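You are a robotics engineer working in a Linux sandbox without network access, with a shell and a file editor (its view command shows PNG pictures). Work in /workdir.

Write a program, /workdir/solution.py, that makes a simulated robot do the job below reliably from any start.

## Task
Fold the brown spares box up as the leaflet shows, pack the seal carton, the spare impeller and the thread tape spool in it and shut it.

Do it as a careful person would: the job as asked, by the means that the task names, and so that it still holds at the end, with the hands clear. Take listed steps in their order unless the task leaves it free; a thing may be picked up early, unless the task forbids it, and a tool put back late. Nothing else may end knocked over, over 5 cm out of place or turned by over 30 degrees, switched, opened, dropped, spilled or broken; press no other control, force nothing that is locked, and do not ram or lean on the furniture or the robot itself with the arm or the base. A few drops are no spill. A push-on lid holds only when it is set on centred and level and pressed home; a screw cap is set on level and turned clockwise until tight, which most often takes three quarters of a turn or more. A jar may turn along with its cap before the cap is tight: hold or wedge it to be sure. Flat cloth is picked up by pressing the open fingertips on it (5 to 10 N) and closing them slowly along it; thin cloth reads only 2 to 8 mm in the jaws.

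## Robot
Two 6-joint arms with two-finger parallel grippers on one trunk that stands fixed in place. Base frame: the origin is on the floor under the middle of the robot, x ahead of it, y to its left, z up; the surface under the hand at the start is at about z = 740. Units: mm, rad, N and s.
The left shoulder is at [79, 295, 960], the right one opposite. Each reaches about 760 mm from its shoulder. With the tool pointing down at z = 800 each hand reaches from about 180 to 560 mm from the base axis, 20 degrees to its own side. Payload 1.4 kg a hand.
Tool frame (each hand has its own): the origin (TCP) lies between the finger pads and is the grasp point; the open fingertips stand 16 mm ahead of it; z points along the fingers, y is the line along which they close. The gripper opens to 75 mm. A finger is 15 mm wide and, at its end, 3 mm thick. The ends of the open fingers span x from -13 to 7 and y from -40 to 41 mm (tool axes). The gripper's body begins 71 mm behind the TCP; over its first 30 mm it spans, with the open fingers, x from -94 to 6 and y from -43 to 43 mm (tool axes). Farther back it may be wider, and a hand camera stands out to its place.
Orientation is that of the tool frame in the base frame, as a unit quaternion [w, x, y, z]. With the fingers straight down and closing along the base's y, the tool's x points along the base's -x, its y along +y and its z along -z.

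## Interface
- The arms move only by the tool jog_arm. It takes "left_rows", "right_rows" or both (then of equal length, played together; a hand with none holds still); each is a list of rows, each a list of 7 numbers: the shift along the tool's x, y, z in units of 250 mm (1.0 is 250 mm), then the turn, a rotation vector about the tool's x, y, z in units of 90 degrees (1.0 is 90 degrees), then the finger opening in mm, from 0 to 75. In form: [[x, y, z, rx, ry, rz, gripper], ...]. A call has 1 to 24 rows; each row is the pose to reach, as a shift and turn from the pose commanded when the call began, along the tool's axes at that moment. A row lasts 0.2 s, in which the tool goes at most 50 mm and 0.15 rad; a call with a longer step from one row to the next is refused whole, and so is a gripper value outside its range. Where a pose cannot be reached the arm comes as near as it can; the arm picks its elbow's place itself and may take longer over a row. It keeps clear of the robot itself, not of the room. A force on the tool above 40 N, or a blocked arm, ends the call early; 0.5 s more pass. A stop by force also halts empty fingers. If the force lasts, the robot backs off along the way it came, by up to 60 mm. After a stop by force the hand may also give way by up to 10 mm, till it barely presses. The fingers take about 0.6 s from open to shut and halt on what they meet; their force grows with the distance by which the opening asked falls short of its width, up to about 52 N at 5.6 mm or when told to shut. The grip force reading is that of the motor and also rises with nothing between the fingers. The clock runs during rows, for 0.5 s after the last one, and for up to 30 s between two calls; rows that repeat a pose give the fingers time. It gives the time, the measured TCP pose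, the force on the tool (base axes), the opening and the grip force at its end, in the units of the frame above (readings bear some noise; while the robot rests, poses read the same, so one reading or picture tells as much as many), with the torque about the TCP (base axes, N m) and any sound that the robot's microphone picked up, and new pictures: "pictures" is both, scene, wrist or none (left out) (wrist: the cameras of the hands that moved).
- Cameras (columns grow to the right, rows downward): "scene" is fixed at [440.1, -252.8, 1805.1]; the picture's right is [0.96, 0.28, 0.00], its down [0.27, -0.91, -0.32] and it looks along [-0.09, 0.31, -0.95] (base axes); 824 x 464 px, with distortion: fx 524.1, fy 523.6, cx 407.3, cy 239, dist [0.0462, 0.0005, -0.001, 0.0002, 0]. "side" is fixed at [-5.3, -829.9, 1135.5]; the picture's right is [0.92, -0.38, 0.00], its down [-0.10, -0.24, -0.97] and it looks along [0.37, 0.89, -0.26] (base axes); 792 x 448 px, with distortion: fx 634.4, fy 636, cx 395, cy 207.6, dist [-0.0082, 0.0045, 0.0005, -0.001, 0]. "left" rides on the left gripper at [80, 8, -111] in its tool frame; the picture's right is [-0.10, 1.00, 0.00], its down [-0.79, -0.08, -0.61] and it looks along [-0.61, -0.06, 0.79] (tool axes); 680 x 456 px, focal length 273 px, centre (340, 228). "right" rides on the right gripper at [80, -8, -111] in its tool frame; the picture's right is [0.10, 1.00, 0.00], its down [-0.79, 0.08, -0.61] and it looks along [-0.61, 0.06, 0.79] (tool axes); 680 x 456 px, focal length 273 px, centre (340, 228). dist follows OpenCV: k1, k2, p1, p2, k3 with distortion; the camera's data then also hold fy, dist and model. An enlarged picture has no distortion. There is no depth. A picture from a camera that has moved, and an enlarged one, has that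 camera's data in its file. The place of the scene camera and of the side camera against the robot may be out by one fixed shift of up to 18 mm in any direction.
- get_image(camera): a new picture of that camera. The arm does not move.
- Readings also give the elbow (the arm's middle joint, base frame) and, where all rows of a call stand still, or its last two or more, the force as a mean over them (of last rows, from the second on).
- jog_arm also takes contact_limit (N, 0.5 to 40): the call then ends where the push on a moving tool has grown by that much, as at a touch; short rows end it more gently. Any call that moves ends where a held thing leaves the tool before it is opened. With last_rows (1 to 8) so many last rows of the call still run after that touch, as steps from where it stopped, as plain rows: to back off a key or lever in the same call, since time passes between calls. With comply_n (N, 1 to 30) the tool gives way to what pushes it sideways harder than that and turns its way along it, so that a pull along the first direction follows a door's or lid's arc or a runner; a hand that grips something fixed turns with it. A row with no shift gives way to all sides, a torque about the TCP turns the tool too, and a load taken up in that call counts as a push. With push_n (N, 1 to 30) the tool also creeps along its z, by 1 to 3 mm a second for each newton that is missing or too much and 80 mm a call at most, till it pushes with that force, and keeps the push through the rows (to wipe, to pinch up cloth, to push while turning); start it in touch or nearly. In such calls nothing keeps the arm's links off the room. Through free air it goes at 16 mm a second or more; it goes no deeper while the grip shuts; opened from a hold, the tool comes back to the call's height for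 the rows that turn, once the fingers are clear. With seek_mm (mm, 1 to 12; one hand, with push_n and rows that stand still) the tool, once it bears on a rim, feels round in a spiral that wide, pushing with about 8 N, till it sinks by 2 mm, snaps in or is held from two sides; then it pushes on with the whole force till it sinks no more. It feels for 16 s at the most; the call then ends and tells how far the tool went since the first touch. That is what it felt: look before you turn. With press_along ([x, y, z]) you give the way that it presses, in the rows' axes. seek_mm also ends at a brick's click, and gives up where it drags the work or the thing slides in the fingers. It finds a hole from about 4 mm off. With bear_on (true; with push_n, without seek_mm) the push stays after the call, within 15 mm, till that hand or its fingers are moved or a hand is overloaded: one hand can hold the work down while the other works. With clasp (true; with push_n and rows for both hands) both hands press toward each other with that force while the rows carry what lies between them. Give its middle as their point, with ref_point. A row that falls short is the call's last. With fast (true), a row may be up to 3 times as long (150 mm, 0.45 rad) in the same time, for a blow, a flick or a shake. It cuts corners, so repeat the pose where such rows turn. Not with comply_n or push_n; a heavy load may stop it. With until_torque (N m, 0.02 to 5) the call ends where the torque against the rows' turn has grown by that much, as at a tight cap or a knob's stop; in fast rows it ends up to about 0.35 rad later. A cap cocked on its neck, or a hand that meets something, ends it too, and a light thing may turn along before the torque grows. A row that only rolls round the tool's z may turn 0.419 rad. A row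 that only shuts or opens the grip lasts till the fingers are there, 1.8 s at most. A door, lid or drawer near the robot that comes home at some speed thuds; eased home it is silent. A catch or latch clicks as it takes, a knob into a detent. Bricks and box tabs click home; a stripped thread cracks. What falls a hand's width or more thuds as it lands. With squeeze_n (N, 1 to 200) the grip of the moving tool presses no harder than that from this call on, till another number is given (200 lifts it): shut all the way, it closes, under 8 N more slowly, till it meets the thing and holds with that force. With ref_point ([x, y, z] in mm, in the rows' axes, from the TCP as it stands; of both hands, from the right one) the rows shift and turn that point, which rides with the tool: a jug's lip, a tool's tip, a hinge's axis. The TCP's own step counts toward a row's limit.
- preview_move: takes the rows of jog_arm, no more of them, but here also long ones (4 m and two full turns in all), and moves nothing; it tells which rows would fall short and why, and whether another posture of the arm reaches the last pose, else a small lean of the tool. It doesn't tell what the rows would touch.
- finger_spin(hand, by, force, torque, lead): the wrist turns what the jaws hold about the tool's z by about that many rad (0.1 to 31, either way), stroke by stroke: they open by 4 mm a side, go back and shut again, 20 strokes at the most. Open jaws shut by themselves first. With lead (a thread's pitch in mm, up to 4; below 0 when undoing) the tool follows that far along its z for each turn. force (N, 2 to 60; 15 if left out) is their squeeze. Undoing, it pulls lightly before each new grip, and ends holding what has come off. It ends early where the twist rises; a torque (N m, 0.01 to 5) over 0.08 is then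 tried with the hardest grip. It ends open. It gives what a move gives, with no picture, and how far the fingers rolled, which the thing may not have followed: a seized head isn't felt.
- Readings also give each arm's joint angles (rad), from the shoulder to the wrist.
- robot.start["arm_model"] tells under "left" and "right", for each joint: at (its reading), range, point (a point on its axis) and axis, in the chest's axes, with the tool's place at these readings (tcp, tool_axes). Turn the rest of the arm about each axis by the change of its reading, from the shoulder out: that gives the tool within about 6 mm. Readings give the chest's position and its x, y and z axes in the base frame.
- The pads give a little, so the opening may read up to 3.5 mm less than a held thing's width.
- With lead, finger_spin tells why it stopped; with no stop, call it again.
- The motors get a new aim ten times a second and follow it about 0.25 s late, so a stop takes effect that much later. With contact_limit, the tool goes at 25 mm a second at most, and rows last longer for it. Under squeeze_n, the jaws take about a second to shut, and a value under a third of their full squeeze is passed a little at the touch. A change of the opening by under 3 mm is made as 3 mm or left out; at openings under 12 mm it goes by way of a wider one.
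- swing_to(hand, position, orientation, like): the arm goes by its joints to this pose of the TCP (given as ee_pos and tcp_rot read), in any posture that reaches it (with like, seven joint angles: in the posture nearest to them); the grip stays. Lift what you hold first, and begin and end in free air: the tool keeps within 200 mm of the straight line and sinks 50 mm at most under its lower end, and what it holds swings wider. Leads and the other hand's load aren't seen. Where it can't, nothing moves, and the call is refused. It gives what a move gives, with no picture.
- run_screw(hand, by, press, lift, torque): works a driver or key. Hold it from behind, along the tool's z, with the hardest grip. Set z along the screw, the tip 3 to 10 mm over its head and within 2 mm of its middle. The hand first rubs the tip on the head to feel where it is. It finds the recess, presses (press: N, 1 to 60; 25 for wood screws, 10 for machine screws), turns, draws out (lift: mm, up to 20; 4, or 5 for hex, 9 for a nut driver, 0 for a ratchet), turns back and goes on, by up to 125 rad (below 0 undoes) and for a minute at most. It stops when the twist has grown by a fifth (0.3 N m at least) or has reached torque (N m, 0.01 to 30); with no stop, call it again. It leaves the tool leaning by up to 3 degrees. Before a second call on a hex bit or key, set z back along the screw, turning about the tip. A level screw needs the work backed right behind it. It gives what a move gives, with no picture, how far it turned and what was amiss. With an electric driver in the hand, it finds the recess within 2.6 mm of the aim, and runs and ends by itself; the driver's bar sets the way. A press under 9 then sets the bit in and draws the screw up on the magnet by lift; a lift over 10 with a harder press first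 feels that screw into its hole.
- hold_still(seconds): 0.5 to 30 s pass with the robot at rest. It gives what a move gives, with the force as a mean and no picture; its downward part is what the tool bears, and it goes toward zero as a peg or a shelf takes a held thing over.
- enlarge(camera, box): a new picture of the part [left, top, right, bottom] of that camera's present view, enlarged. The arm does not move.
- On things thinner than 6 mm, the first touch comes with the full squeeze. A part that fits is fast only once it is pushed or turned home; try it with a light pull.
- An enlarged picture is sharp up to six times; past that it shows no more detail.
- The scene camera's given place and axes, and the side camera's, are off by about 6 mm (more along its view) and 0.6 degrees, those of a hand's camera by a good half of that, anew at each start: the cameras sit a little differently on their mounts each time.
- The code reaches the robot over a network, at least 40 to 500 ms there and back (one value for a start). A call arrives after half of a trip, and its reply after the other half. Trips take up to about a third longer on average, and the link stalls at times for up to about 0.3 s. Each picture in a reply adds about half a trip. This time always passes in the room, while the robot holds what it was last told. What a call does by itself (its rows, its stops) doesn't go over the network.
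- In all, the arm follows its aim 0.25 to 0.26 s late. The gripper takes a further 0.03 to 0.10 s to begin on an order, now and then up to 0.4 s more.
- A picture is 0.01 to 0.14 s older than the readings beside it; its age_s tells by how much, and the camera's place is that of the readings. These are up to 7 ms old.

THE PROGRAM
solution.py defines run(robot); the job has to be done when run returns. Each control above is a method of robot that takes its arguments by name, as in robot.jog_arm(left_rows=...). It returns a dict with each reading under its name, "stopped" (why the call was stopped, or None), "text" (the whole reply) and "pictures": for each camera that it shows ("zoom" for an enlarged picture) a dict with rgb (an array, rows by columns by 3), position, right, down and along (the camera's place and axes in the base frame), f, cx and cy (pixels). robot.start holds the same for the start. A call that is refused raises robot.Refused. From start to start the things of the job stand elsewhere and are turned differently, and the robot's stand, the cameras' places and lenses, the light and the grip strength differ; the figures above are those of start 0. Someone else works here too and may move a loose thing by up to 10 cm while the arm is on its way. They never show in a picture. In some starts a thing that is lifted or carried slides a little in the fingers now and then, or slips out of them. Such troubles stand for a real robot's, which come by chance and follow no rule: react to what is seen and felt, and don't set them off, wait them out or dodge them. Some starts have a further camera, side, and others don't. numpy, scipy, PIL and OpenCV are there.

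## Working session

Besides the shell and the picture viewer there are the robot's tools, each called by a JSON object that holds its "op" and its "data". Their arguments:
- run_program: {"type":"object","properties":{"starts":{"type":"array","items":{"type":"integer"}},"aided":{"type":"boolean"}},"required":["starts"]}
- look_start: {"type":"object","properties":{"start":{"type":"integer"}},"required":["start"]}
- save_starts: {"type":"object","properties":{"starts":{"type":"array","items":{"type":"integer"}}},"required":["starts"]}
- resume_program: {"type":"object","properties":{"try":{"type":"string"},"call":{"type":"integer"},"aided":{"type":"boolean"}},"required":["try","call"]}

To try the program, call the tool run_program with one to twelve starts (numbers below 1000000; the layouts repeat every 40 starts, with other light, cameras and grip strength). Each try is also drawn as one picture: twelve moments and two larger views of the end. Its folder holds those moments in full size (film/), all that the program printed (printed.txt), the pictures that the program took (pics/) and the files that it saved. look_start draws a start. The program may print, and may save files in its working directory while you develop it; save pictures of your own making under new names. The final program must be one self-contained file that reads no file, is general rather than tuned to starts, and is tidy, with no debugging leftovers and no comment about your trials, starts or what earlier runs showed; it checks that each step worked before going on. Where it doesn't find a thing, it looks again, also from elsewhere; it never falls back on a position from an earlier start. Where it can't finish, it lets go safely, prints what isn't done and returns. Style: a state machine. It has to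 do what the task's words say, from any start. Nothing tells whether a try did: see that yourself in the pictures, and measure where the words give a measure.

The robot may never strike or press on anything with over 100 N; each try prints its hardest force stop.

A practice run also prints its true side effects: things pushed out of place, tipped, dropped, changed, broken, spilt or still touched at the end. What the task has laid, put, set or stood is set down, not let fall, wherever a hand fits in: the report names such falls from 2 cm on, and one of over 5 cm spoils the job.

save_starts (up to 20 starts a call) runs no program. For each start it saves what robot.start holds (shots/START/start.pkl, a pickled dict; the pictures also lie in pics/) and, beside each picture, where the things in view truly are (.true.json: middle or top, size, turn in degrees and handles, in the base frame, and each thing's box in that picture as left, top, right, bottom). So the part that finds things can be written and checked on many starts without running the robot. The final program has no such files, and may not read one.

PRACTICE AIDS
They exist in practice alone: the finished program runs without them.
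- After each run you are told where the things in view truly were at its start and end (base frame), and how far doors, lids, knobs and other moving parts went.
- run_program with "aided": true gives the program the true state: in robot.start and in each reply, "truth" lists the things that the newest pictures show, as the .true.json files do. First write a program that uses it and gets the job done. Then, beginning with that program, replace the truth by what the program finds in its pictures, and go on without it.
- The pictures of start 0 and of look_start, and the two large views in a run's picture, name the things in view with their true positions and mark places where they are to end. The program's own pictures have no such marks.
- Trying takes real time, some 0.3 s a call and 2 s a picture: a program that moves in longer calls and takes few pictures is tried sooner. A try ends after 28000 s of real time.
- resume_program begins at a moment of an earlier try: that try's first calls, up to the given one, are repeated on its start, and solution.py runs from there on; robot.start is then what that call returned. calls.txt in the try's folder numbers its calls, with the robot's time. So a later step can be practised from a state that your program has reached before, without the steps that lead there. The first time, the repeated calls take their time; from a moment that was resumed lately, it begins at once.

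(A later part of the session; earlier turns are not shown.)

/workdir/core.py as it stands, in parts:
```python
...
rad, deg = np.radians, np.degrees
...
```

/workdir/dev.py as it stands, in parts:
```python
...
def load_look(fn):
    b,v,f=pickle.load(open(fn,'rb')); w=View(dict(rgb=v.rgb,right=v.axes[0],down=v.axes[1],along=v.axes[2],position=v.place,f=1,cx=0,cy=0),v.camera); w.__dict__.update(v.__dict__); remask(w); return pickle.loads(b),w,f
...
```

```bash
cd /workdir && sed -n 375,545p job.py
```

```text
        """How often much the same way has gone wrong."""
        return sum(hand == h and np.linalg.norm(way.tips[0] - w.tips[0]) < 25 and np.trace(way.turns[0].T @ w.turns[0]) > 2.98 for h, w in self.failed)

    def voxels(self, points):
        return tuple(np.moveaxis(np.clip((points - self.CORNER) / self.VOXEL + .5, 0, np.array(self.VOXELS) - 1).astype(int), -1, 0))

    def map_room(self):
        """Maps how far each point lies from the robot's trunk and from the things on the bench."""
        empty, self.things = np.ones(self.VOXELS, bool), cKDTree(np.vstack([self.CORNER, *self.rig.obstacles.values()]))
        empty[self.voxels(self.things.data)] = False
        points = np.moveaxis(np.indices(self.VOXELS), 0, -1) * self.VOXEL + self.CORNER
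        self.field = np.minimum(distance_transform_edt(empty) * self.VOXEL, trunk_distance(points))

    def room(self, points, places):
        """How far points that go with the box stay from all else."""
        R, t = place_frames(places)
        return self.field[self.voxels(points @ R.transpose(0, 2, 1) + t[:, None])].min(1)

    def on_bench(self, places, points, margin):
        R, t = place_frames(places)
        return ((R[:, :2, :2] @ np.transpose(points)).min(2) + t[:, :2] > self.scout.bench[0] + margin).all(1)

    def free(self, places):
        """How much room the box has at these places; none where it would not lie safely on the bench."""
        points = panel_points(self.belief.angles())
        points = np.vstack([points[::60], outline_of(points), outline_of(points[points[:, 2] < 12], 20)])
        return np.where(self.on_bench(places, PANELS['base'][3] + PANELS['B'][3], -30), self.room(points, places), -1)

    def clear_of_box(self, ways):
        """Those ways in which the hand keeps off the panels that it is not to touch."""
        angles, trees, kept = self.belief.angles(), {}, []
        for way in ways:
            if way.touches not in trees:
                points = panel_points(angles, [name for name in NAMES if name not in way.touches])
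                trees[way.touches] = cKDTree(np.vstack([points[points[:, 2] > 12], [0, 0, 1e4]]))
            poses, way.gaps = zip(*way.keys())
            way.tips, way.turns = map(np.array, zip(*poses))
            hands = np.array([(hand_points(gap) - TIP * Z) @ R.T + tip for (tip, R), gap in zip(poses, way.gaps)])
            way.points, way.while_held = hands.reshape(-1, 3), hands[:way.held].reshape(-1, 3)
            room = trees[way.touches].query(way.points, distance_upper_bound=20)[0].min()
            if room > 6 and hands[:, -len(HAND_BODY):, 2].min() > 10:
                way.penalty = way.cost + 20 - min(room, 20)
                way.outline = np.vstack([outline_of(way.points[way.points[:, 2] < top]) for top in (way.points[:, 2].min() + 25, 125, 999)
                                         if top > way.points[:, 2].min()])
                kept.append(way)
        return kept

    def pair(self, ways, holding):
        """Notes for each way which holds leave it room."""
        for way in ways:
            tree = cKDTree(way.while_held)
            way.holds = np.array([tree.query(hold.points[::3], distance_upper_bound=30)[0].min() > 22 for hold in holding], bool)

    def joints(self, hand, way, places):
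        R, t = place_frames(places)
        q, slack = self.rig.arms[hand].chain.inverse(way.tips @ R.transpose(0, 2, 1) + t[:, None], R[:, None] @ way.turns,
                                                     self.belief.offsets(hand))
        return q, slack.min(1)

    def reaches(self, hand, ways, places, wanted):
        """For each way and place, whether the hand gets there."""
        good = np.zeros((len(ways), len(places)), bool)
        for row, way in zip(good, ways):
            left = np.flatnonzero(self.on_bench(places, way.rests, 100 * wanted - 5) & (hand in way.hands and self.failures(hand, way) < 2))
            left = left[self.joints(hand, way, places[left])[1] > wanted]
            row[left] = self.room(way.outline, places[left]) > 8 + 70 * wanted
        return good

    def ranked(self, hand, ways, place, avoid, wanted):
        """The ways that this hand can take at a place, the best first, each with its worth and the arm's joints."""
        trees = self.things, cKDTree(avoid)
        tried = [(way, *self.joints(hand, way, place)) for way, good in zip(ways, self.reaches(hand, ways, place, wanted)) if good[0]]
        tried = [(min(100 * slack[0], 30) - way.penalty - 15 * self.failures(hand, way), way, q[0]) for way, q, slack in tried]
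        for worth, way, q in sorted(tried, key=lambda entry: -entry[0])[:20]:
            room = min(self.rig.clearance(hand, k, gap, trees, False) for k, gap in zip(q, way.gaps))
            if room > 8 + 70 * wanted + 6 * self.failures(hand, way):
                yield worth + min(room - 30, 0), way, q

    def at(self, place, ways, holding, wanted):
        """The working hand, its way and the other hand's hold; or None."""
        place, choices = np.atleast_2d(place), []
        for hand in HANDS:
            for worth, way, q in islice(self.ranked(hand, ways, place, self.resting[other(hand)], wanted), 3):
                if not holding:
                    choices.append((worth, hand, way, None))
                    continue
                swept = np.vstack([self.rig.arms[hand].chain.surface(k, gap, KEPT_CLEAR) for k, gap in zip(q[:way.held], way.gaps)])
                holds_left = list(compress(holding, way.holds))
                choices += [(min(worth, other_worth), hand, way, hold) for other_worth, hold, _ in
                            islice(self.ranked(other(hand), holds_left, place, swept, wanted), 3)]
        return max(choices, key=lambda choice: choice[0])[1:] if choices else None

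    def change(self, start, goal):
        change = goal - start
        change[..., 2] = (change[..., 2] + np.pi) % (2 * np.pi) - np.pi
        return change

    def standing_sides(self):
        return [name for name in 'LR' if self.belief.angles()[name] > 48]

    def routes(self):
        """The cost of sliding the box to each place of a grid, and each place's forerunner. Only a standing side turns it."""
        here, turns = self.belief.x[Belief.BOX], (-1, 0, 1) if self.standing_sides() else (0,)
        self.grid = np.stack(np.meshgrid(*self.AXES, indexing='ij'), -1).reshape(-1, 3) + [0, 0, here[2]]
        room, shape = self.free(self.grid), [len(axis) for axis in self.AXES]
        reached = np.min([np.linalg.norm(self.grid[:, :2] - arm.chain.foot[:2], axis=1) for arm in self.rig.arms.values()], 0) < 640
        distance = np.linalg.norm(self.change(here, self.grid) * self.LEVER, axis=1)
        usable = reached & (room >= np.minimum(max(self.free(here[None])[0], 0) + distance / 8 - 4, 14))
        cells, index = np.indices(shape).reshape(3, -1).T, np.arange(len(room))
        near = np.flatnonzero(usable & (distance < 45) & np.isin((cells[:, 2] + 1) % shape[2] - 1, turns))
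        links = [(np.full(len(near), len(room)), near, distance[near] + 1)]
        for step in product((-1, 0, 1), (-1, 0, 1), turns):
            to = np.ravel_multi_index((cells + step).T, shape, mode=('clip', 'clip', 'wrap'))
            keep = usable & usable[to] & (to != index)
            length = np.linalg.norm(self.change(self.grid[keep], self.grid[to[keep]]) * self.LEVER, axis=1)
            links.append((index[keep], to[keep], length * np.interp(room[to[keep]], [10, 35], [3, 1])))
        source, target, cost = map(np.concatenate, zip(*links))
        cost, before = dijkstra(csr_matrix((cost, (source, target)), (len(room) + 1,) * 2), indices=len(room), return_predecessors=True)
        return np.where(room > 16, cost[:-1], np.inf), before

    def station(self, ways, holding, wanted):
        """A route to the nearest place at which one of the ways can be taken, or None."""
        cost, before = self.routes()
        order = np.argsort(cost)[:np.isfinite(cost).sum()]
        failed = np.full((1, 3), 1e4)
        for cells in np.array_split(order, len(order) // 1000 + 1):
            good = np.zeros(len(cells), bool)
            for hand in HANDS:
                works = self.reaches(hand, ways, self.grid[cells], wanted)
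                left = np.flatnonzero(works.any(0))
                held = not holding or np.array([way.holds for way in ways]) @ self.reaches(other(hand), holding, self.grid[cells[left]], wanted)
                good[left] |= (works[:, left] & held).any(0)
            for cell in cells[good]:
                if len(failed) > 60 or np.linalg.norm(self.change(self.grid[cell], failed) * self.LEVER, axis=1).min() < 38:
                    continue
                if self.at(self.grid[cell], ways, holding, wanted):
                    route = [cell]
                    while before[route[0]] < len(self.grid):
                        route.insert(0, before[route[0]])
                    return list(self.grid[route])
                failed = np.vstack([failed, self.grid[cell]])
        return None

    def path(self, goal):
        """Places on the straight way from where the box is to the goal."""
        start = self.belief.x[Belief.BOX]
        change = self.change(start, goal)
        return start + np.linspace(0, 1, int(np.linalg.norm(change * self.LEVER) / 14) + 2)[:, None] * change

    def carrier(self, route):
        """The farthest place of a route to which one hand can slide the box, with that hand and its hold."""
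        holding = self.clear_of_box(side_grasps(self.standing_sides(), self.belief.angles()) or holds(25))
        for goal in route[::-1]:
            path = self.path(goal)
            room = self.free(path)
            if goal is not route[0] and room.min() < min(room[0] - 5, 12):
                continue
            tried = [(hand, way, *self.joints(hand, way, path)) for hand in HANDS for way in holding]
            tried = [(way.penalty + 15 * self.failures(hand, way) - min(100 * slack.min(), 30), hand, way, q) for hand, way, q, slack in tried
                     if slack.min() > .08 and self.room(way.outline, path).min() > 13]
            for _, hand, way, q in sorted(tried, key=lambda entry: entry[0])[:12]:
                trees = self.things, cKDTree(self.resting[other(hand)])
                if min(self.rig.clearance(hand, k, way.GAP, trees, False) for k in q[::3, 1]) > 12:
                    self.chosen = [(hand, way)]
                    return goal, hand, way
        raise Trouble('neither hand can slide the box')


# ---------------------------------------------------------------- the steps

class Carrier:
```

```bash
cd /workdir && ls runs/088_start8 | head -40 | tr '\n' ' '; cat relook.py; sed -n '/^class Belief/,/^class Rig/p' core.py
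```

```text
calls.txt film film.png log.txt look000.pkl look001.pkl look002.pkl look003X.pkl look004.pkl look005.pkl look006.pkl look013.pkl look017.pkl look018.pkl look019.pkl look020.pkl look021X.pkl look022X.pkl look023X.pkl look024X.pkl look025X.pkl look026X.pkl look027X.pkl look028X.pkl look029X.pkl look030X.pkl look031X.pkl look032X.pkl look033X.pkl look034X.pkl look035X.pkl look036X.pkl look037X.pkl look038X.pkl look039X.pkl look040X.pkl look041X.pkl look042X.pkl look043X.pkl look044X.pkl import sys,glob; from dev import *
ims=[]
for fn in sys.argv[1:]:
    B,v,f=load_look(fn); x=B.x.copy(); g=B.see_box(v); print(fn[-12:],round(f,2),round(g,2),hasattr(v,'fit') and (len(v.fit[2]),round(v.fit[2].mean(),2)),(B.x-x)[42:45]*[1,1,57.3],{k:round(a) for k,a in B.angles().items() if abs(a)>1}); ims.append(cv2.resize(draw(v),(680,456)))
ims=ims[:6]; ims+=[0*ims[0]]*(len(ims)%2); cv2.imwrite('m.png',np.vstack([np.hstack(ims[i:i+2]) for i in range(0,len(ims),2)]))
class Belief:
    """A Kalman filter for the joints' offsets, the cameras' mounts, the box's place and its creases' angles."""

    OFFSET = {'left': slice(0, 6), 'right': slice(6, 12)}
    PLAY = {'left': slice(12, 18), 'right': slice(18, 24)}
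    MOUNT = {'left': slice(24, 30), 'right': slice(30, 36), 'scene': slice(36, 42)}
    BOX = slice(42, 45)
    CREASE = {name: 45 + i for i, name in enumerate(NAMES[1:])}
    SLACK = np.r_[[.008] * 12, [0] * 12, [1.5, 1.5, 1.5, .004, .004, .004] * 3, 4, 4, .015, [2] * 14]    # for doubt in the model
    CREEP = np.r_[[0] * 45, [.5] * 14]
    APEXES = np.array([[5.7, -39.55, 16.5], [5.7, 39.55, 16.5]])

    def __init__(self):
        offsets, mount = rad([1.2, 1.2, 1.2, 2.2, 2, 2.2]), [3, 3, 4.5, .007, .007, .007]
        self.x = np.zeros(59)
        self.P = np.diag(np.r_[offsets, offsets, [1e-4] * 12, mount, mount, [12, 12, 14, .011, .011, .011],
                               [300, 300, 3], [.1] * 14] ** 2)

    def renew(self, index, value, spread):
        """Forgets what was known about some entries."""
        self.x[index] = value
        self.P[index, :] = 0
        self.P[:, index] = 0
        index = np.arange(len(self.x))[index]
        self.P[index, index] = np.square(spread)

    def expect(self, spread=8, **angles):
        for name, angle in angles.items():
            self.renew(self.CREASE[name], angle, spread)

    def box_nudged(self, shift=6, angle=2):
        self.P[self.BOX, self.BOX] += np.diag([shift, shift, rad(angle)]) ** 2

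    def offsets(self, hand, x=None):
        x = self.x if x is None else x
        return x[self.OFFSET[hand]] + x[self.PLAY[hand]]

    def box(self, x=None):
        bx, by, yaw = (self.x if x is None else x)[self.BOX]
        return turn(Z, yaw), np.array([bx, by, BENCH])

    def angles(self, x=None):
        x = self.x if x is None else x
        return {name: x[i] for name, i in self.CREASE.items()}

    def spread(self, name):
        return np.sqrt(self.P[self.CREASE[name], self.CREASE[name]])

    def camera(self, view, x=None):
        """The true place and axes of a view's camera."""
        x = self.x if x is None else x
        mount = x[self.MOUNT[view.camera]]
        if view.camera == 'scene':
            return view.place + mount[:3], view.axes @ exp_rot(mount[3:]).T
        p, R = view.chain.links(view.q + self.offsets(view.camera, x))[:2]
        return p + R @ (view.mount + mount[:3]), view.mount_axes @ (R @ exp_rot(mount[3:])).T

    def jacobian(self, measure, x, entries):
        base, J = measure(x), None
        for i in entries:
            moved = x.copy()
            step = 1e-3 * np.sqrt(self.P[i, i]) + 1e-7
            moved[i] += step
            J = np.zeros((len(base), len(x))) if J is None else J
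            J[:, i] = (measure(moved) - base) / step
        return base, J

    def posterior(self, J, weights, P):
        return np.linalg.solve(np.eye(len(P)) + P @ (J.T * weights) @ J, P)

    def update(self, measure, seen, noise, entries, gate=4):
        """Takes in a measurement unless it is too unlikely."""
        base, J = self.jacobian(measure, self.x, entries)
        error = seen - base
        if error @ np.linalg.solve(J @ self.P @ J.T + noise ** 2 * np.eye(len(error)), error) > gate ** 2:
            return False
        self.P = self.posterior(J, noise ** -2, self.P)
        self.x = self.x + self.P @ J.T @ error / noise ** 2
        return True

    def see_fingers(self, view):
        """The open fingertips show how the camera sits on the hand."""
        index = self.MOUNT[view.camera]

        def measure(x):
            return view.pixels(self.APEXES, view.mount + x[index][:3], view.mount_axes @ exp_rot(x[index][3:]).T).ravel()

        seen = [view.finger_apex(near) for near in measure(self.x).reshape(2, 2)]
        return all(s is not None for s in seen) and self.update(
            measure, np.ravel(seen), 0.8, range(index.start, index.stop))

    def rim_pixels(self, view, x, panel, points):
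        Rb, tb = self.box(x)
        poses = list(panel_poses(self.angles(x)).values())
        R, t = np.array([p[0] for p in poses])[panel], np.array([p[1] for p in poses])[panel]
        return view.pixels((np.einsum('nij,nj->ni', R, points) + t) @ Rb.T + tb, *self.camera(view, x))

    def silhouette(self, view, x):
        """Rim points at which the card should stand against something else, with their picture normals."""
        (Rb, tb), (place, axes), poses = self.box(x), self.camera(view, x), panel_poses(self.angles(x))
        eye, panel = Rb.T @ (place - tb), RIM[:, 0].astype(int)
        R, t = (np.array([p[k] for p in poses.values()])[panel] for k in (0, 1))
        out, up = np.einsum('nij,nj->ni', R[:, :, :2], RIM[:, 3:]), R[:, :, 2]
        rays = np.einsum('nij,nj->ni', R[:, :, :2], RIM[:, 1:3]) + t + up * CARD / 2 - eye
        face = np.where((rays * out).sum(1) * (rays * up).sum(1) < 0, 1, -1)[:, None]
        points, rays = np.c_[RIM[:, 1:3], (1 + face) * CARD / 2], rays + face * up * CARD / 2
        across, depth = np.cross(rays, np.cross(out, up)), rays @ Rb.T @ axes[2]
        across *= (np.sign((across * (out + face * up)).sum(1)) * np.maximum(depth / view.focal[0], .6)
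                   / (np.linalg.norm(across, axis=1) + 1e-9))[:, None]
        pixels, beside = (view.pixels((eye + r) @ Rb.T + tb, place, axes) for r in (rays, rays + across))
        along = view.pixels((eye + rays + np.cross(out, up)) @ Rb.T + tb, place, axes) - pixels
        normals = along[:, ::-1] * [1, -1] / (np.linalg.norm(along, axis=1, keepdims=True) + 1e-9)
        normals *= np.sign((normals * (beside - pixels)).sum(1))[:, None]
        keep = (depth > 30) & (np.linalg.norm(along, axis=1) * depth > .3 * view.focal[0]) & (pixels > 6).all(1) & (pixels < np.array(view.hidden.shape[::-1]) - 7).all(1)
        keep[keep] = view.hidden[tuple(pixels[keep].astype(int).T[::-1])] == 0
        for k, wanted in ((-2, panel), (2.5, -1), (5, -1)):
            keep[keep] = first_hit(poses, eye, (rays + k * across)[keep]) == np.broadcast_to(wanted, keep.shape)[keep]
        return panel[keep], points[keep], pixels[keep], normals[keep], view.focal[0] / depth[keep]

    def see_box(self, view):
        """Fits the card's outline to a picture; gives the share of the outline that was found."""
        parts = [self.MOUNT[view.camera], self.BOX]
        if view.camera in HANDS:
            parts += [self.OFFSET[view.camera], self.PLAY[view.camera]]
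        entries = [i for s in parts for i in range(s.start, s.stop)] + list(self.CREASE.values())
        x, widest, loose = self.x, None, self.P + np.diag(self.SLACK ** 2)
        for reach in (40, 25, 14, 8, 5, 3, 3):
            panel, points, pixels, normals, scale = self.silhouette(view, x)
            if len(panel) < 15:
                return 0
            J = self.jacobian(lambda y: (self.rim_pixels(view, y, panel, points) * normals).sum(1), x, entries)[1]
            widest = widest or max(8, 3 * np.sqrt(np.percentile((J @ loose * J).sum(1), 90)))
            reach = int(min(reach, widest))
            shift, sharp = view.seek(pixels, normals, reach)
            found = sharp > max(5, .3 * np.percentile(sharp, 70))
            noise, seen, guess = np.maximum(max(reach / 5, .6), .4 * scale), shift + J @ (x - self.x), x - self.x
            for width in (4, 2, 1, 1, 1):
                weights = found / (1 + ((seen - J @ guess) / (noise * width)) ** 2) ** 2 / (6 * noise ** 2)
                guess = self.posterior(J, weights, loose) @ J.T @ (weights * seen)
            x = self.x + guess
        good = found & (np.abs(seen - J @ guess) < np.maximum(2, 1.3 * scale))
        view.fit = panel, pixels, good
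        if good.sum() < 25 or good.mean() < .68:
            return 0
        P = self.posterior(J, weights, self.P + np.diag((self.SLACK / 12) ** 2))
        self.x, self.P = self.x + P @ J.T @ (weights * seen), (P + P.T) / 2
        return good.mean()

    def find_box(self, view, reach=(112, 112, rad(38)), steps=(14, 3)):
        """Searches a picture for the box within reach of where it was, then fits its outline."""
        (Rb, tb), (place, axes), poses = self.box(), self.camera(view), panel_poses(self.angles())
        eye, ground = Rb.T @ (place - tb), np.insert(np.moveaxis(np.mgrid[-220:221:11., -260:361:11.], 0, -1), 2, 0, -1)
        covered = (first_hit(poses, eye, ground.reshape(-1, 3) - eye) >= 0).reshape(ground.shape[:2])
        outside = ground[(cv2.dilate(covered.astype('u1'), np.ones((3, 3))) > 0) & ~covered]
        inside = panel_points(self.angles())
        best = view.match(view.card, inside[::len(inside) // 170], outside, self.x[self.BOX], reach, steps, place, axes)
        before = self.x.copy(), self.P.copy()
        self.renew(self.BOX, best, [8, 8, rad(2.5)])
        found = self.see_box(view)
        if not found:
            self.x, self.P = before
        return found

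    def explain(self, views, guesses=({},), enough=.94):
        """Takes that guess of crease angles with which the box best suits some pictures; searches for the box if need be."""
        before, best = (self.x, self.P + np.diag(self.CREEP ** 2)), (0, self.x, self.P)
        for search, guess in product((False, True), guesses):
            if best[0] > (.86 if search else enough):
                break
            self.x, self.P = before[0].copy(), before[1].copy()
            self.expect(**guess)
            found = np.mean([self.find_box(view) if search and view is views[0] else self.see_box(view) for view in views])
            if found > best[0] + .02:
                best = found, self.x, self.P
        _, self.x, self.P = best
        return best[0]


# ---------------------------------------------------------------- moving and looking

class Rig:
```

```bash
cd /workdir && python relook.py runs/088_start8/look{000,001,003X,020,021X,022X}.pkl; sed -n '/^class Scout/,$p' sv.py
```

```text
/look000.pkl 0.84 0.84 (315, np.float64(0.84)) [0.1 0.5 0.2] {}
/look001.pkl 0.7 0.7 (200, np.float64(0.7)) [12.7  1.1 -0.1] {}
look003X.pkl 0 0 (111, np.float64(0.44)) [0. 0. 0.] {}
/look020.pkl 0.76 0.76 (80, np.float64(0.76)) [-1.6 -0.2 -0.1] {'R': 60, 'RB': -2, 'lid': -1}
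look021X.pkl 0 0 (108, np.float64(0.58)) [0. 0. 0.] {'R': 60, 'RB': -2, 'lid': -1}
look022X.pkl 0 0 (305, np.float64(0.64)) [0. 0. 0.] {'R': 60, 'RB': -2, 'lid': -1}
class Scout:
    """Finds the bench and what is on it."""

    def __init__(self, rig):
        self.rig, self.belief = rig, rig.belief
        self.bench, self.parts = None, [Impeller(), Carton(), Spool()]

    def survey(self):
        for hand in HANDS:
            self.rig.park(hand)
        view = self.rig.overview()
        self.belief.x[Belief.BOX] = 440, 100, 0
        if not self.belief.find_box(view, (220, 360, np.pi), (20, 8, 3)):
            raise Trouble('the blank is not to be seen')
        self.map_bench(view)
        for hand in HANDS:      # the hands' cameras also tell how the scene camera is off
            any(self.belief.explain([glance]) > .8 for glance in self.box_views(hand))
            self.rig.park(hand)
        self.belief.see_box(view)
        self.map_bench(view)
        for part in self.parts:
            self.locate(part)

    def map_bench(self, view):
        colour = bench_colour(view, self.belief)
        leaflet = self.rig.obstacles['leaflet'] = find_leaflet(view, self.belief, colour)
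        view.hide(leaflet[::3], *self.belief.camera(view), 20)
        self.bench = find_bench(view, self.belief, colour)
        self.bench[1, 1] = max(self.bench[1, 1], self.rig.REST['left'][0][1] + 85)
        walls = shell([*self.bench[0] - 20, BENCH], [*self.bench[1] + 10, BENCH + 360], 14)
        self.rig.obstacles['walls'] = walls[(walls[:, :2] > self.bench[1] + 9).any(1)]
        self.spot_parts(view)

    def walls_in_front(self, view, camera):
        """Where a picture shows the outsides of the box's panels."""
        (R, t), walls = self.belief.box(), np.zeros_like(view.hidden)
        for name, (Rp, tp) in panel_poses(self.belief.angles()).items():
            if (camera[0] - t - R @ tp) @ R @ Rp[:, 2] < 0:
                corners = (np.insert(PANELS[name][3], 2, 0, axis=1) @ Rp.T + tp) @ R.T + t
                cv2.fillPoly(walls, [view.pixels(corners, *camera).clip(-3e3, 3e3).astype('i4')], 1)
        return walls > 0

    def spot_parts(self, view):
        """Notes the places of those parts that a picture shows, and gives these parts."""
        camera, (R, t), yaw, seen = self.belief.camera(view), self.belief.box(), self.belief.x[Belief.BOX][2], []
        view.hide(self.rig.obstacles['leaflet'], *camera, 20)
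        masks = [part.coloured(view) & (view.hidden == 0) for part in self.parts]
        screened = np.any([*masks, view.hidden > 0, self.walls_in_front(view, camera)], 0)
        for part, mask in zip(self.parts, masks):
            if part.spot is not None:
                part.place = np.array([*(R[:2, :2] @ part.spot[:2] + t[:2]), part.spot[2] + yaw])
                share = part.share_shown(view, camera, mask)
                if share > .12 and (share < .6 or view.camera not in HANDS):     # it is there, but does not show its exact place
                    seen.append(part)
                    continue
            place = part.find(view, camera, self.bench, mask, screened)
            if place is None:
                continue
            if part.place is not None:      # of the yaws that look alike, the nearest
                place[2] = part.place[2] + (not part.is_round) * ((place[2] - part.place[2] + np.pi / 2) % np.pi - np.pi / 2)
            spot = np.array([*(place[:2] - t[:2]) @ R[:2, :2], place[2] - yaw])
            self.put_down(part, place, spot if self.belief.angles()['F'] > 80 and (abs(spot[:2]) < (80, 60)).all() else None)
            seen.append(part)
        return seen

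    def put_down(self, part, place, spot=None):
        """Notes where a part lies: on the bench, in the box, or, with no place, nowhere that is known."""
        part.place, part.spot = place, spot
        self.rig.obstacles.pop(part.name, None)
        if place is not None and spot is None:
            self.rig.obstacles[part.name] = part.points(place)

    def viewpoints(self, hand, target):
        """Takes a hand to one pose after the other from which its camera sees a point of the bench."""
        chain = self.rig.arms[hand].chain
        self.rig.park(other(hand))
        for swerve, back, up in ((0, 60, 160), (40, 110, 150), (-40, 110, 150), (0, 220, 200), (0, 60, 230)):
            away = (chain.foot - target) * [1, 1, 0]
            back, away = max(back, np.linalg.norm(away) - 430), turn(Z, rad(swerve)) @ unit(away)
            tip, R = (target + back * away) * [1, 1, 0] + (BENCH + up) * Z, upright(away, np.clip((back - 130) / 8, 0, 20))
            q = self.rig.solve(hand, tip, R, .05)
            if q is not None and self.rig.clearance(hand, q, 75, self.rig.surroundings(hand)) > 30:
                with suppress(Trouble):
                    self.rig.travel(hand, tip, R, 75)
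                    yield self.rig.glance(hand)

    def nearer_hand(self, point):
        return min(HANDS, key=lambda hand: np.linalg.norm(self.rig.arms[hand].chain.foot - point))

    def box_views(self, hand):
        R, t = self.belief.box()
        return self.viewpoints(hand, t + 30 * R[:, 1])

    def look_round(self, outcomes):
        """Finds the box and the angles of its creases anew, from above and from both sides."""
        bent = {name: angle for name, angle in self.belief.angles().items() if abs(angle) > 8 or any(name in known for known in outcomes)}
        guesses, views = [{**bent, **outcome} for outcome in ({}, *outcomes)], [self.rig.overview()]
        self.belief.box_nudged()
        self.belief.explain(views, guesses)
        for hand in HANDS:
            views += islice(self.box_views(hand), 1)
        self.belief.box_nudged(2, 1)
        if self.belief.explain(views, guesses, 1) < .5:
            raise Trouble('the box is not to be made out')

    def count_packed(self):
        """Looks into the open box; a part that is not to be seen there has to be searched for."""
        missing = set(self.parts) - set(self.spot_parts(self.rig.overview()))
        for hand in HANDS:
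            views = self.viewpoints(hand, self.belief.box()[1])
            while missing and (view := next(views, None)):
                missing -= set(self.spot_parts(view))
        for part in missing:
            self.put_down(part, None)

    def locate(self, part):
        """Searches the bench and the box for a part whose place is not known."""
        if part.place is not None:
            return
        for hand in HANDS:
            self.rig.park(hand)
        if part in self.spot_parts(self.rig.overview()):
            return
        targets = [self.belief.box()[1]] + [np.array([*self.bench[0] + (x, y), BENCH]) for y in (160, 420, 700, 980) for x in (130, 380)]
        for count, target in product((1, 3), targets):
            if any(part in self.spot_parts(view) for view in islice(self.viewpoints(self.nearer_hand(target), target), count)):
                return
        raise Trouble(f'the {part.name} is not to be seen')
```

View /workdir/m.png

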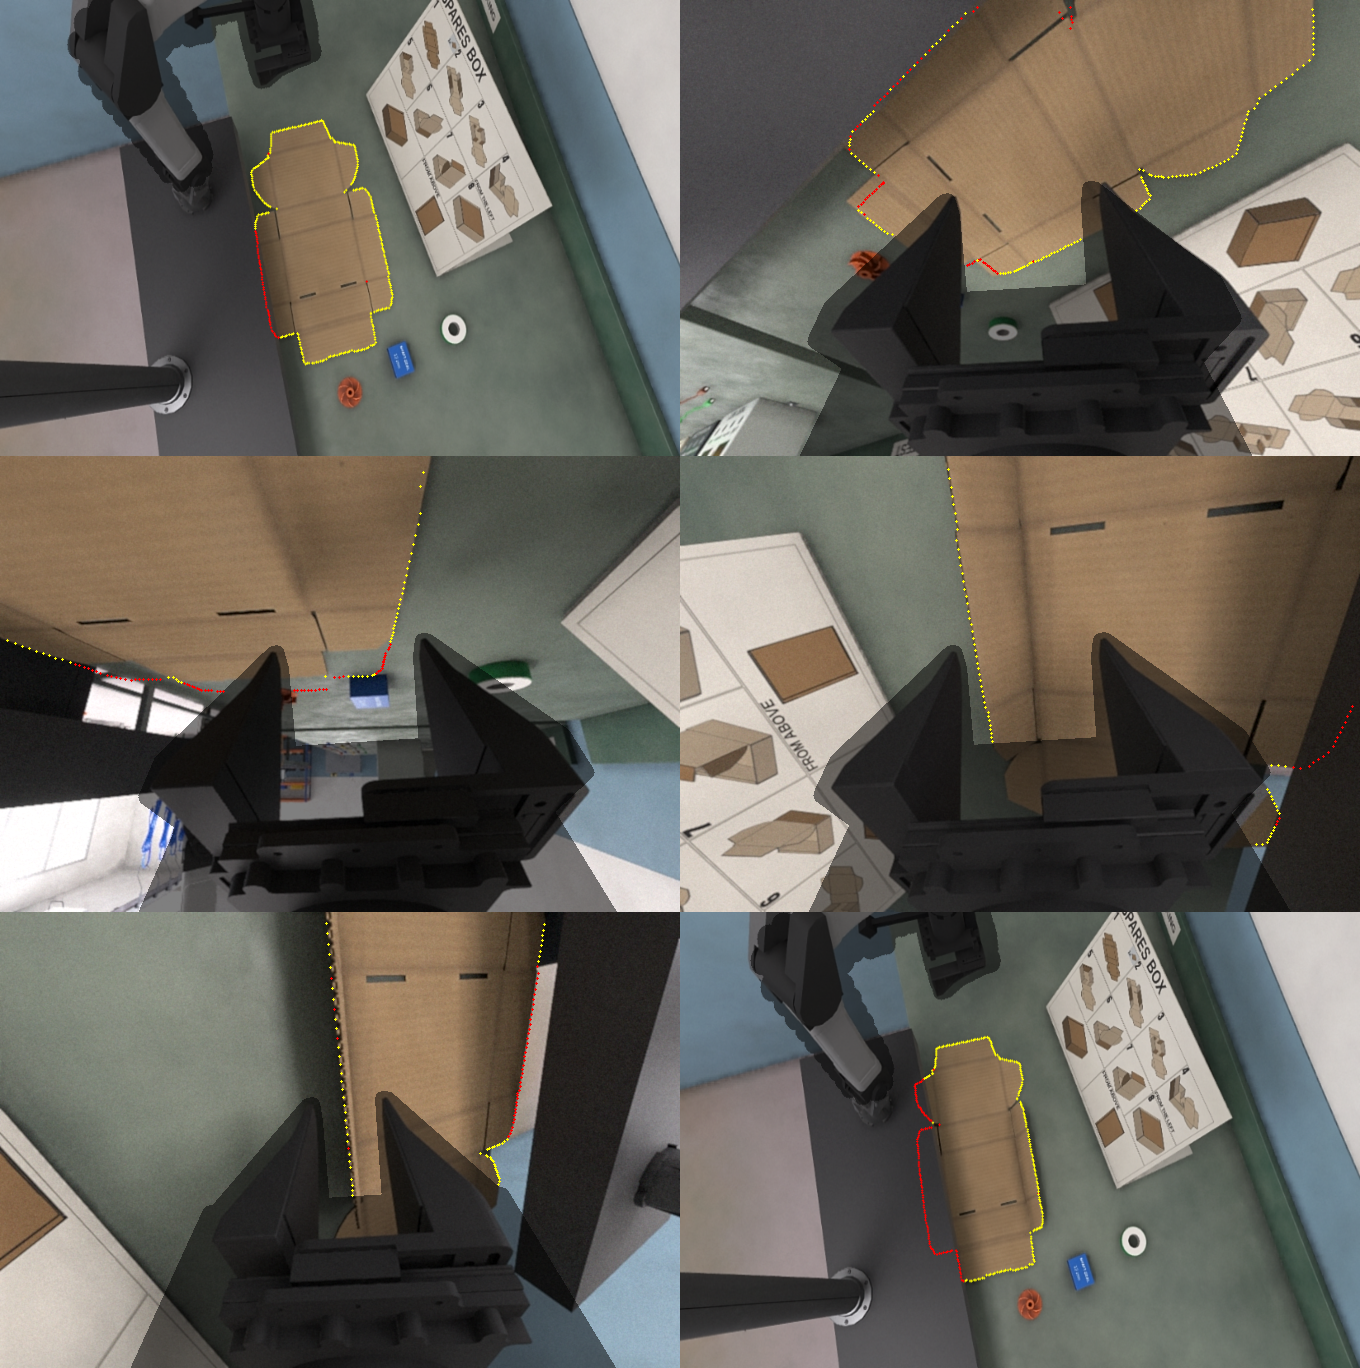

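```bash
cd /workdir && cat > t13.py <<'EOF'
import sys,glob; from dev import *
for fn in sys.argv[1:]:
    B,v,f=load_look(fn); print(fn[-12:],v.camera,B.x[42:45]*[1,1,57.3],np.sqrt(np.diag(B.P))[42:45]*[1,1,57.3],deg(B.x[:12]),B.x[36:42]*[1,1,1,57,57,57])
EOF
python t13.py runs/088_start8/look00{0,1,2,3X,4,5,6}.pkl; sed -n '/^class View/,/^class Belief/p' core.py; grep -n "def trunk_distance" -A14 core.py; sed -n '/def view(/,/def surroundings/p' core.py | head -60
```

```text
/look000.pkl scene [287.  137.   -2.4] [8.  8.  2.5] [0. 0. 0. 0. 0. 0. 0. 0. 0. 0. 0. 0.] [0. 0. 0. 0. 0. 0.]
/look001.pkl left [287.1 137.5  -2.2] [7.  6.9 0.6] [0. 0. 0. 0. 0. 0. 0. 0. 0. 0. 0. 0.] [-0.3 -1.1  4.5  0.2  0.  -0. ]
/look002.pkl right [286.3 147.3  -1.8] [4.4 4.5 1.7] [ 1.  -0.4  0.5 -1.3  2.2  0.5  0.   0.   0.   0.   0.   0. ] [-0.3 -1.   4.5  0.1  0.  -0. ]
look003X.pkl left [278.6  91.1  -3.1] [6.3 5.1 1.8] [ 1.  -0.4  0.5 -1.3  2.2  0.5  0.2 -2.  -0.3  2.5  0.1  0.7] [-0.3 -1.   4.5  0.1  0.  -0. ]
/look004.pkl scene [278.6  91.1  -3.1] [8.7 7.9 2.7] [ 1.  -0.4  0.5 -1.3  2.2  0.5  0.2 -2.  -0.3  2.5  0.1  0.7] [-0.3 -1.   4.5  0.1  0.  -0. ]
/look005.pkl left [282.7 117.4  -2.1] [5.4 5.2 0.6] [ 1.  -0.4  0.5 -1.3  2.2  0.5  0.8 -1.7 -0.8  1.7  0.3  0.3] [ -3.4 -19.    5.1   0.    0.1  -0. ]
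/look006.pkl right [284.5 134.5  -2.3] [3.5 3.5 0.6] [ 3.2  0.4 -0.3 -1.6  1.9  2.2  1.2 -1.5 -1.1  1.1  0.5  0.4] [-2.4 -4.   4.3  0.1  0.1 -0.2]
class View:
    """One picture with its camera's data."""

    def __init__(self, picture, camera):
        self.camera, self.rgb = camera, picture['rgb']
        axes = np.array([picture['right'], picture['down'], picture['along']], float)
        self.axes, self.place = Rotation.from_matrix(axes).as_matrix(), np.array(picture['position'], float)
        self.focal = np.array([picture['f'], picture.get('fy', picture['f'])])
        self.centre = np.array([picture['cx'], picture['cy']]) - 0.5
        self.lens = picture.get('dist')
        smooth = cv2.GaussianBlur(self.rgb.astype('f4'), (0, 0), 0.8)
        self.brown = smooth[..., 0] - smooth[..., 2]
        tint = np.log(smooth + 6)
        self.red, self.light, self.blue = tint[..., 0] - tint[..., 1], tint[..., 1], tint[..., 2] - tint[..., 1]
        self.card = np.where(self.red < .45, np.clip((self.red - self.blue - .26) / .08, -1, 1), -1)
        self.hidden = np.zeros(self.rgb.shape[:2], 'u1')

    def pixels(self, points, place, axes):
        d = (points - place) @ axes.T
        ab = d[..., :2] / np.maximum(d[..., 2:], 1)
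        if self.lens is not None:
            k, r2, a, b = self.lens, (ab ** 2).sum(-1, keepdims=True), ab[..., :1], ab[..., 1:]
            ab = ab * (1 + k[0] * r2 + k[1] * r2 * r2) + np.concatenate(
                [2 * k[2] * a * b + k[3] * (r2 + 2 * a * a), k[2] * (r2 + 2 * b * b) + 2 * k[3] * a * b], -1)
        return ab * self.focal + self.centre

    def hide(self, points, place, axes, radius):
        """Marks what balls about these points cover."""
        depth = (points - place) @ axes[2]
        near = depth > 20
        for (u, v), d in zip(self.pixels(points[near], place, axes).clip(-9e3, 9e3), depth[near]):
            cv2.circle(self.hidden, (int(u), int(v)), int(self.focal[0] * radius / d) + 2, 1, -1)

    def hide_hull(self, points, place, axes):
        hull = cv2.convexHull(self.pixels(points, place, axes).clip(-3e3, 3e3).astype('i4'))
        cv2.fillConvexPoly(self.hidden, hull, 1)
        cv2.polylines(self.hidden, [hull], True, 1, 12)

    def on_plane(self, pixels, height, place, axes):
        """Where the rays through these pixels meet a level plane."""
        ab = (np.asarray(pixels, float) - self.centre) / self.focal
        if self.lens is not None:
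            ab = ab / (1 + self.lens[0] * (ab ** 2).sum(-1, keepdims=True) / (1 + 2 * self.lens[0] * (ab ** 2).sum(-1, keepdims=True)))
        rays = ab @ axes[:2] + axes[2]
        return place + rays * (height - place[2]) / np.minimum(rays[..., 2:], -1e-3)

    def match(self, evidence, inside, outside, near, reach, steps, place, axes):
        """The place (x, y, yaw) within reach of `near` at which points inside and outside a thing best suit a picture of evidence."""
        evidence = np.pad(np.where(self.hidden, 0, evidence), 1)
        points, signs = np.vstack([inside, outside]), np.r_[np.ones(len(inside)), -np.ones(len(outside))]
        for step in steps:
            shifts = np.stack(np.meshgrid(*[np.arange(-r, r + 1, step) for r in reach[:2]], 0), -1).reshape(-1, 1, 3) + [*near[:2], BENCH]
            yaws, scores = near[2] + np.arange(-reach[2], reach[2] + 1e-3, step / 150), []
            for yaw in yaws:
                u, v = np.clip(self.pixels(points @ turn(Z, yaw).T + shifts, place, axes) + 1.5, 0, np.array(evidence.shape[::-1]) - 1).astype(int).T
                scores.append(signs @ evidence[v, u] / len(signs))
            i, j = np.unravel_index(np.argmax(scores), np.shape(scores))
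            near, reach = np.array([*shifts[j, 0, :2], yaws[i]]), (step, step, step / 150)
        return near

    def seek(self, pixels, normals, reach):
        """How far along each normal the card ends, and how sharply."""
        steps = np.arange(-reach - 2, reach + 3)
        where = (pixels[:, None] + steps[None, :, None] * normals[:, None]).transpose(2, 0, 1)[::-1]
        along = (normals * [1, -1]).T[:, :, None]
        brown = np.mean([map_coordinates(self.brown, where + k * along, order=1, mode='nearest') for k in (-4, -2, 0, 2, 4)], 0)
        fall = brown[:, :-2] - brown[:, 2:]
        fall[map_coordinates(self.hidden, where, order=0, mode='nearest')[:, 1:-1] > 0] = 0
        beyond = np.mean([map_coordinates(self.card, where + k * normals.T[::-1, :, None], order=1, mode='nearest') for k in (3, 5, 7)], 0)
        steps = steps[1:-1]
        best = (fall * np.interp(beyond[:, 1:-1], [0, .9], [1, .2]) * np.exp(-.35 * (steps / reach) ** 2))[:, 1:-1].argmax(1) + 1
        a, b, c = (fall[np.arange(len(fall)), best + k] for k in (-1, 0, 1))
        return steps[best] + np.clip(.5 * (a - c) / np.minimum(a - 2 * b + c, -1e-6), -.5, .5), b

    def finger_apex(self, near):
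        """The end of the dark finger that is expected at this pixel, or None."""
        x, y = int(near[0]) - 25, int(near[1]) - 20
        patch = cv2.GaussianBlur(self.rgb[y:y + 60, x:x + 50].astype('f4'), (0, 0), .6)
        patch = cv2.resize(patch, None, fx=4, fy=4, interpolation=cv2.INTER_CUBIC).max(2)
        dark, bright = np.percentile(patch[-40:], 15), np.percentile(patch[:60], 30)
        mask = cv2.morphologyEx((patch < (dark + bright) / 2).astype('u1'), cv2.MORPH_OPEN, np.ones((7, 7)))
        count, labels, stats, _ = cv2.connectedComponentsWithStats(mask)
        if count < 2 or bright < 1.5 * dark:
            return None
        rows, columns = np.nonzero(labels == 1 + np.argmax(stats[1:, 4]))
        top = rows.min()
        if top < 6:
            return None
        return np.array([x + (columns[rows < top + 8].mean() + .5) / 4 - 1, y + (top + .5) / 4 - 1])


class Belief:
207:def trunk_distance(points):
208-    """How far points lie from the robot's trunk and its shelf."""
209-    x, z = points[..., 0], points[..., 2]
210-    return np.minimum(np.hypot(np.maximum(x - 158, 0), np.maximum(np.abs(z - 842) - 27, 0)), np.where(z < 820, x - 70, 99))
211-
212-
213-class Chain:
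214-    """Kinematics of one arm."""
215-
216-    def __init__(self, start, hand):
217-        model, chest = start['arm_model'][hand], np.array(start['chest position'])
218-        self.q0 = np.array(model['at'])[JOINTS]
219-        self.low, self.high = np.array(model['range'])[JOINTS].T
220-        self.points = np.array(model['point'])[JOINTS] + chest
221-        self.axes = [unit(a) for a in np.array(model['axis'])[JOINTS]]
    def view(self, picture, camera):
        view = View(picture, camera)
        if camera in HANDS:
            arm = self.arms[camera]
            view.chain, view.q = arm.chain, self.joints(camera) - self.belief.offsets(camera)
            view.mount, view.mount_axes = arm.pose[1].T @ (view.place - arm.pose[0]), view.axes @ arm.pose[1]
            eye = view.mount + self.belief.x[Belief.MOUNT[camera]][:3], view.mount_axes
            finger = np.array([(6, 0, 16), (6, 3, 16), (-5, 0, 16), (-47, 0, -27), (-95, 0, -47), (8, 11, -15),
                               (9, 26, -53), (9, 0, -58), (-95, 26, -54), (9, 24, -66)]) + arm.gap / 2 * Y
            for points in (finger, finger * [1, -1, 1], shell([-95, -45, -100], [10, 45, -54], 200)):
                view.hide_hull(points, *eye)
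            if arm.load is not None:
                view.hide_hull(arm.load, *eye)
        for hand, arm in self.arms.items():
            if hand != camera:
                view.hide(arm.chain.surface(self.joints(hand), arm.gap, LINKS), *self.belief.camera(view), 14)
        return view

    def glance(self, hand):
        """A picture from a hand's camera."""
        view = self.view(self.robot.get_image(camera=hand)['pictures'][hand], hand)
        if self.arms[hand].gap > 74:
            self.belief.see_fingers(view)
        self.belief.renew(Belief.PLAY[hand], 0, [.002, .003, .003, .004, .004, .004])
        return view

    def overview(self):
        return self.view(self.robot.get_image(camera='scene')['pictures']['scene'], 'scene')

    def row(self, hand, q, grip, force, at):
        """The command that brings the links to q while the point `at` pushes with `force`."""
        arm = self.arms[hand]
        aim = q - self.belief.offsets(hand)
        if arm.aim is not None:
            arm.sense = np.clip(arm.sense + (aim - arm.aim) / .003, -1, 1)
        arm.aim, arm.force, arm.grip = aim, force, grip
        give, (p, _, points, axes) = arm.bend(q, force, at)[1], arm.chain.links(q)
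        arm.eased = 1 / max(1, np.abs(give).max() / self.MOST_GIVE, np.linalg.norm(give @ np.cross(axes, p - points)) / self.MOST_LAG)
        beyond, give = arm.bend(q, force * arm.eased, at)
        return (*arm.chain.links(aim - beyond + give + FRICTION * arm.sense + arm.trim)[:2], grip)

    def line(self, hand, tip=None, R=None, grip=None, force=None, step=20, rows=1, point=(0, 0, 0)):
        """Rows along a straight line; what is left out stays. `point` is the one that pushes, from the tips in the tool's axes."""
        arm, q = self.arms[hand], self.aim(hand)
        (tip0, R0), grip0, force0 = arm.chain.tip(q), arm.grip, arm.force
        shift = np.zeros(3) if tip is None else tip - tip0
        spin = np.zeros(3) if R is None else log_rot(R @ R0.T)
        more = np.zeros(3) if force is None else force - force0
        wider = 0 if grip is None else grip - grip0
        count = int(np.ceil(max(rows, np.linalg.norm(shift) / step, np.linalg.norm(spin) / .09, np.linalg.norm(more) / 4)))
        out = []
        for s in np.arange(1, count + 1) / count:
            t, Rs = tip0 + s * shift, exp_rot(s * spin) @ R0
            q = arm.chain.solve(t, Rs)
            if q is None:
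                raise Trouble(f'the {hand} hand cannot reach {t.round()}')
            out.append(self.row(hand, q, grip0 + s * wider, force0 + s * more, t + Rs @ point))
        return out

    def play(self, hand, rows, **options):
```

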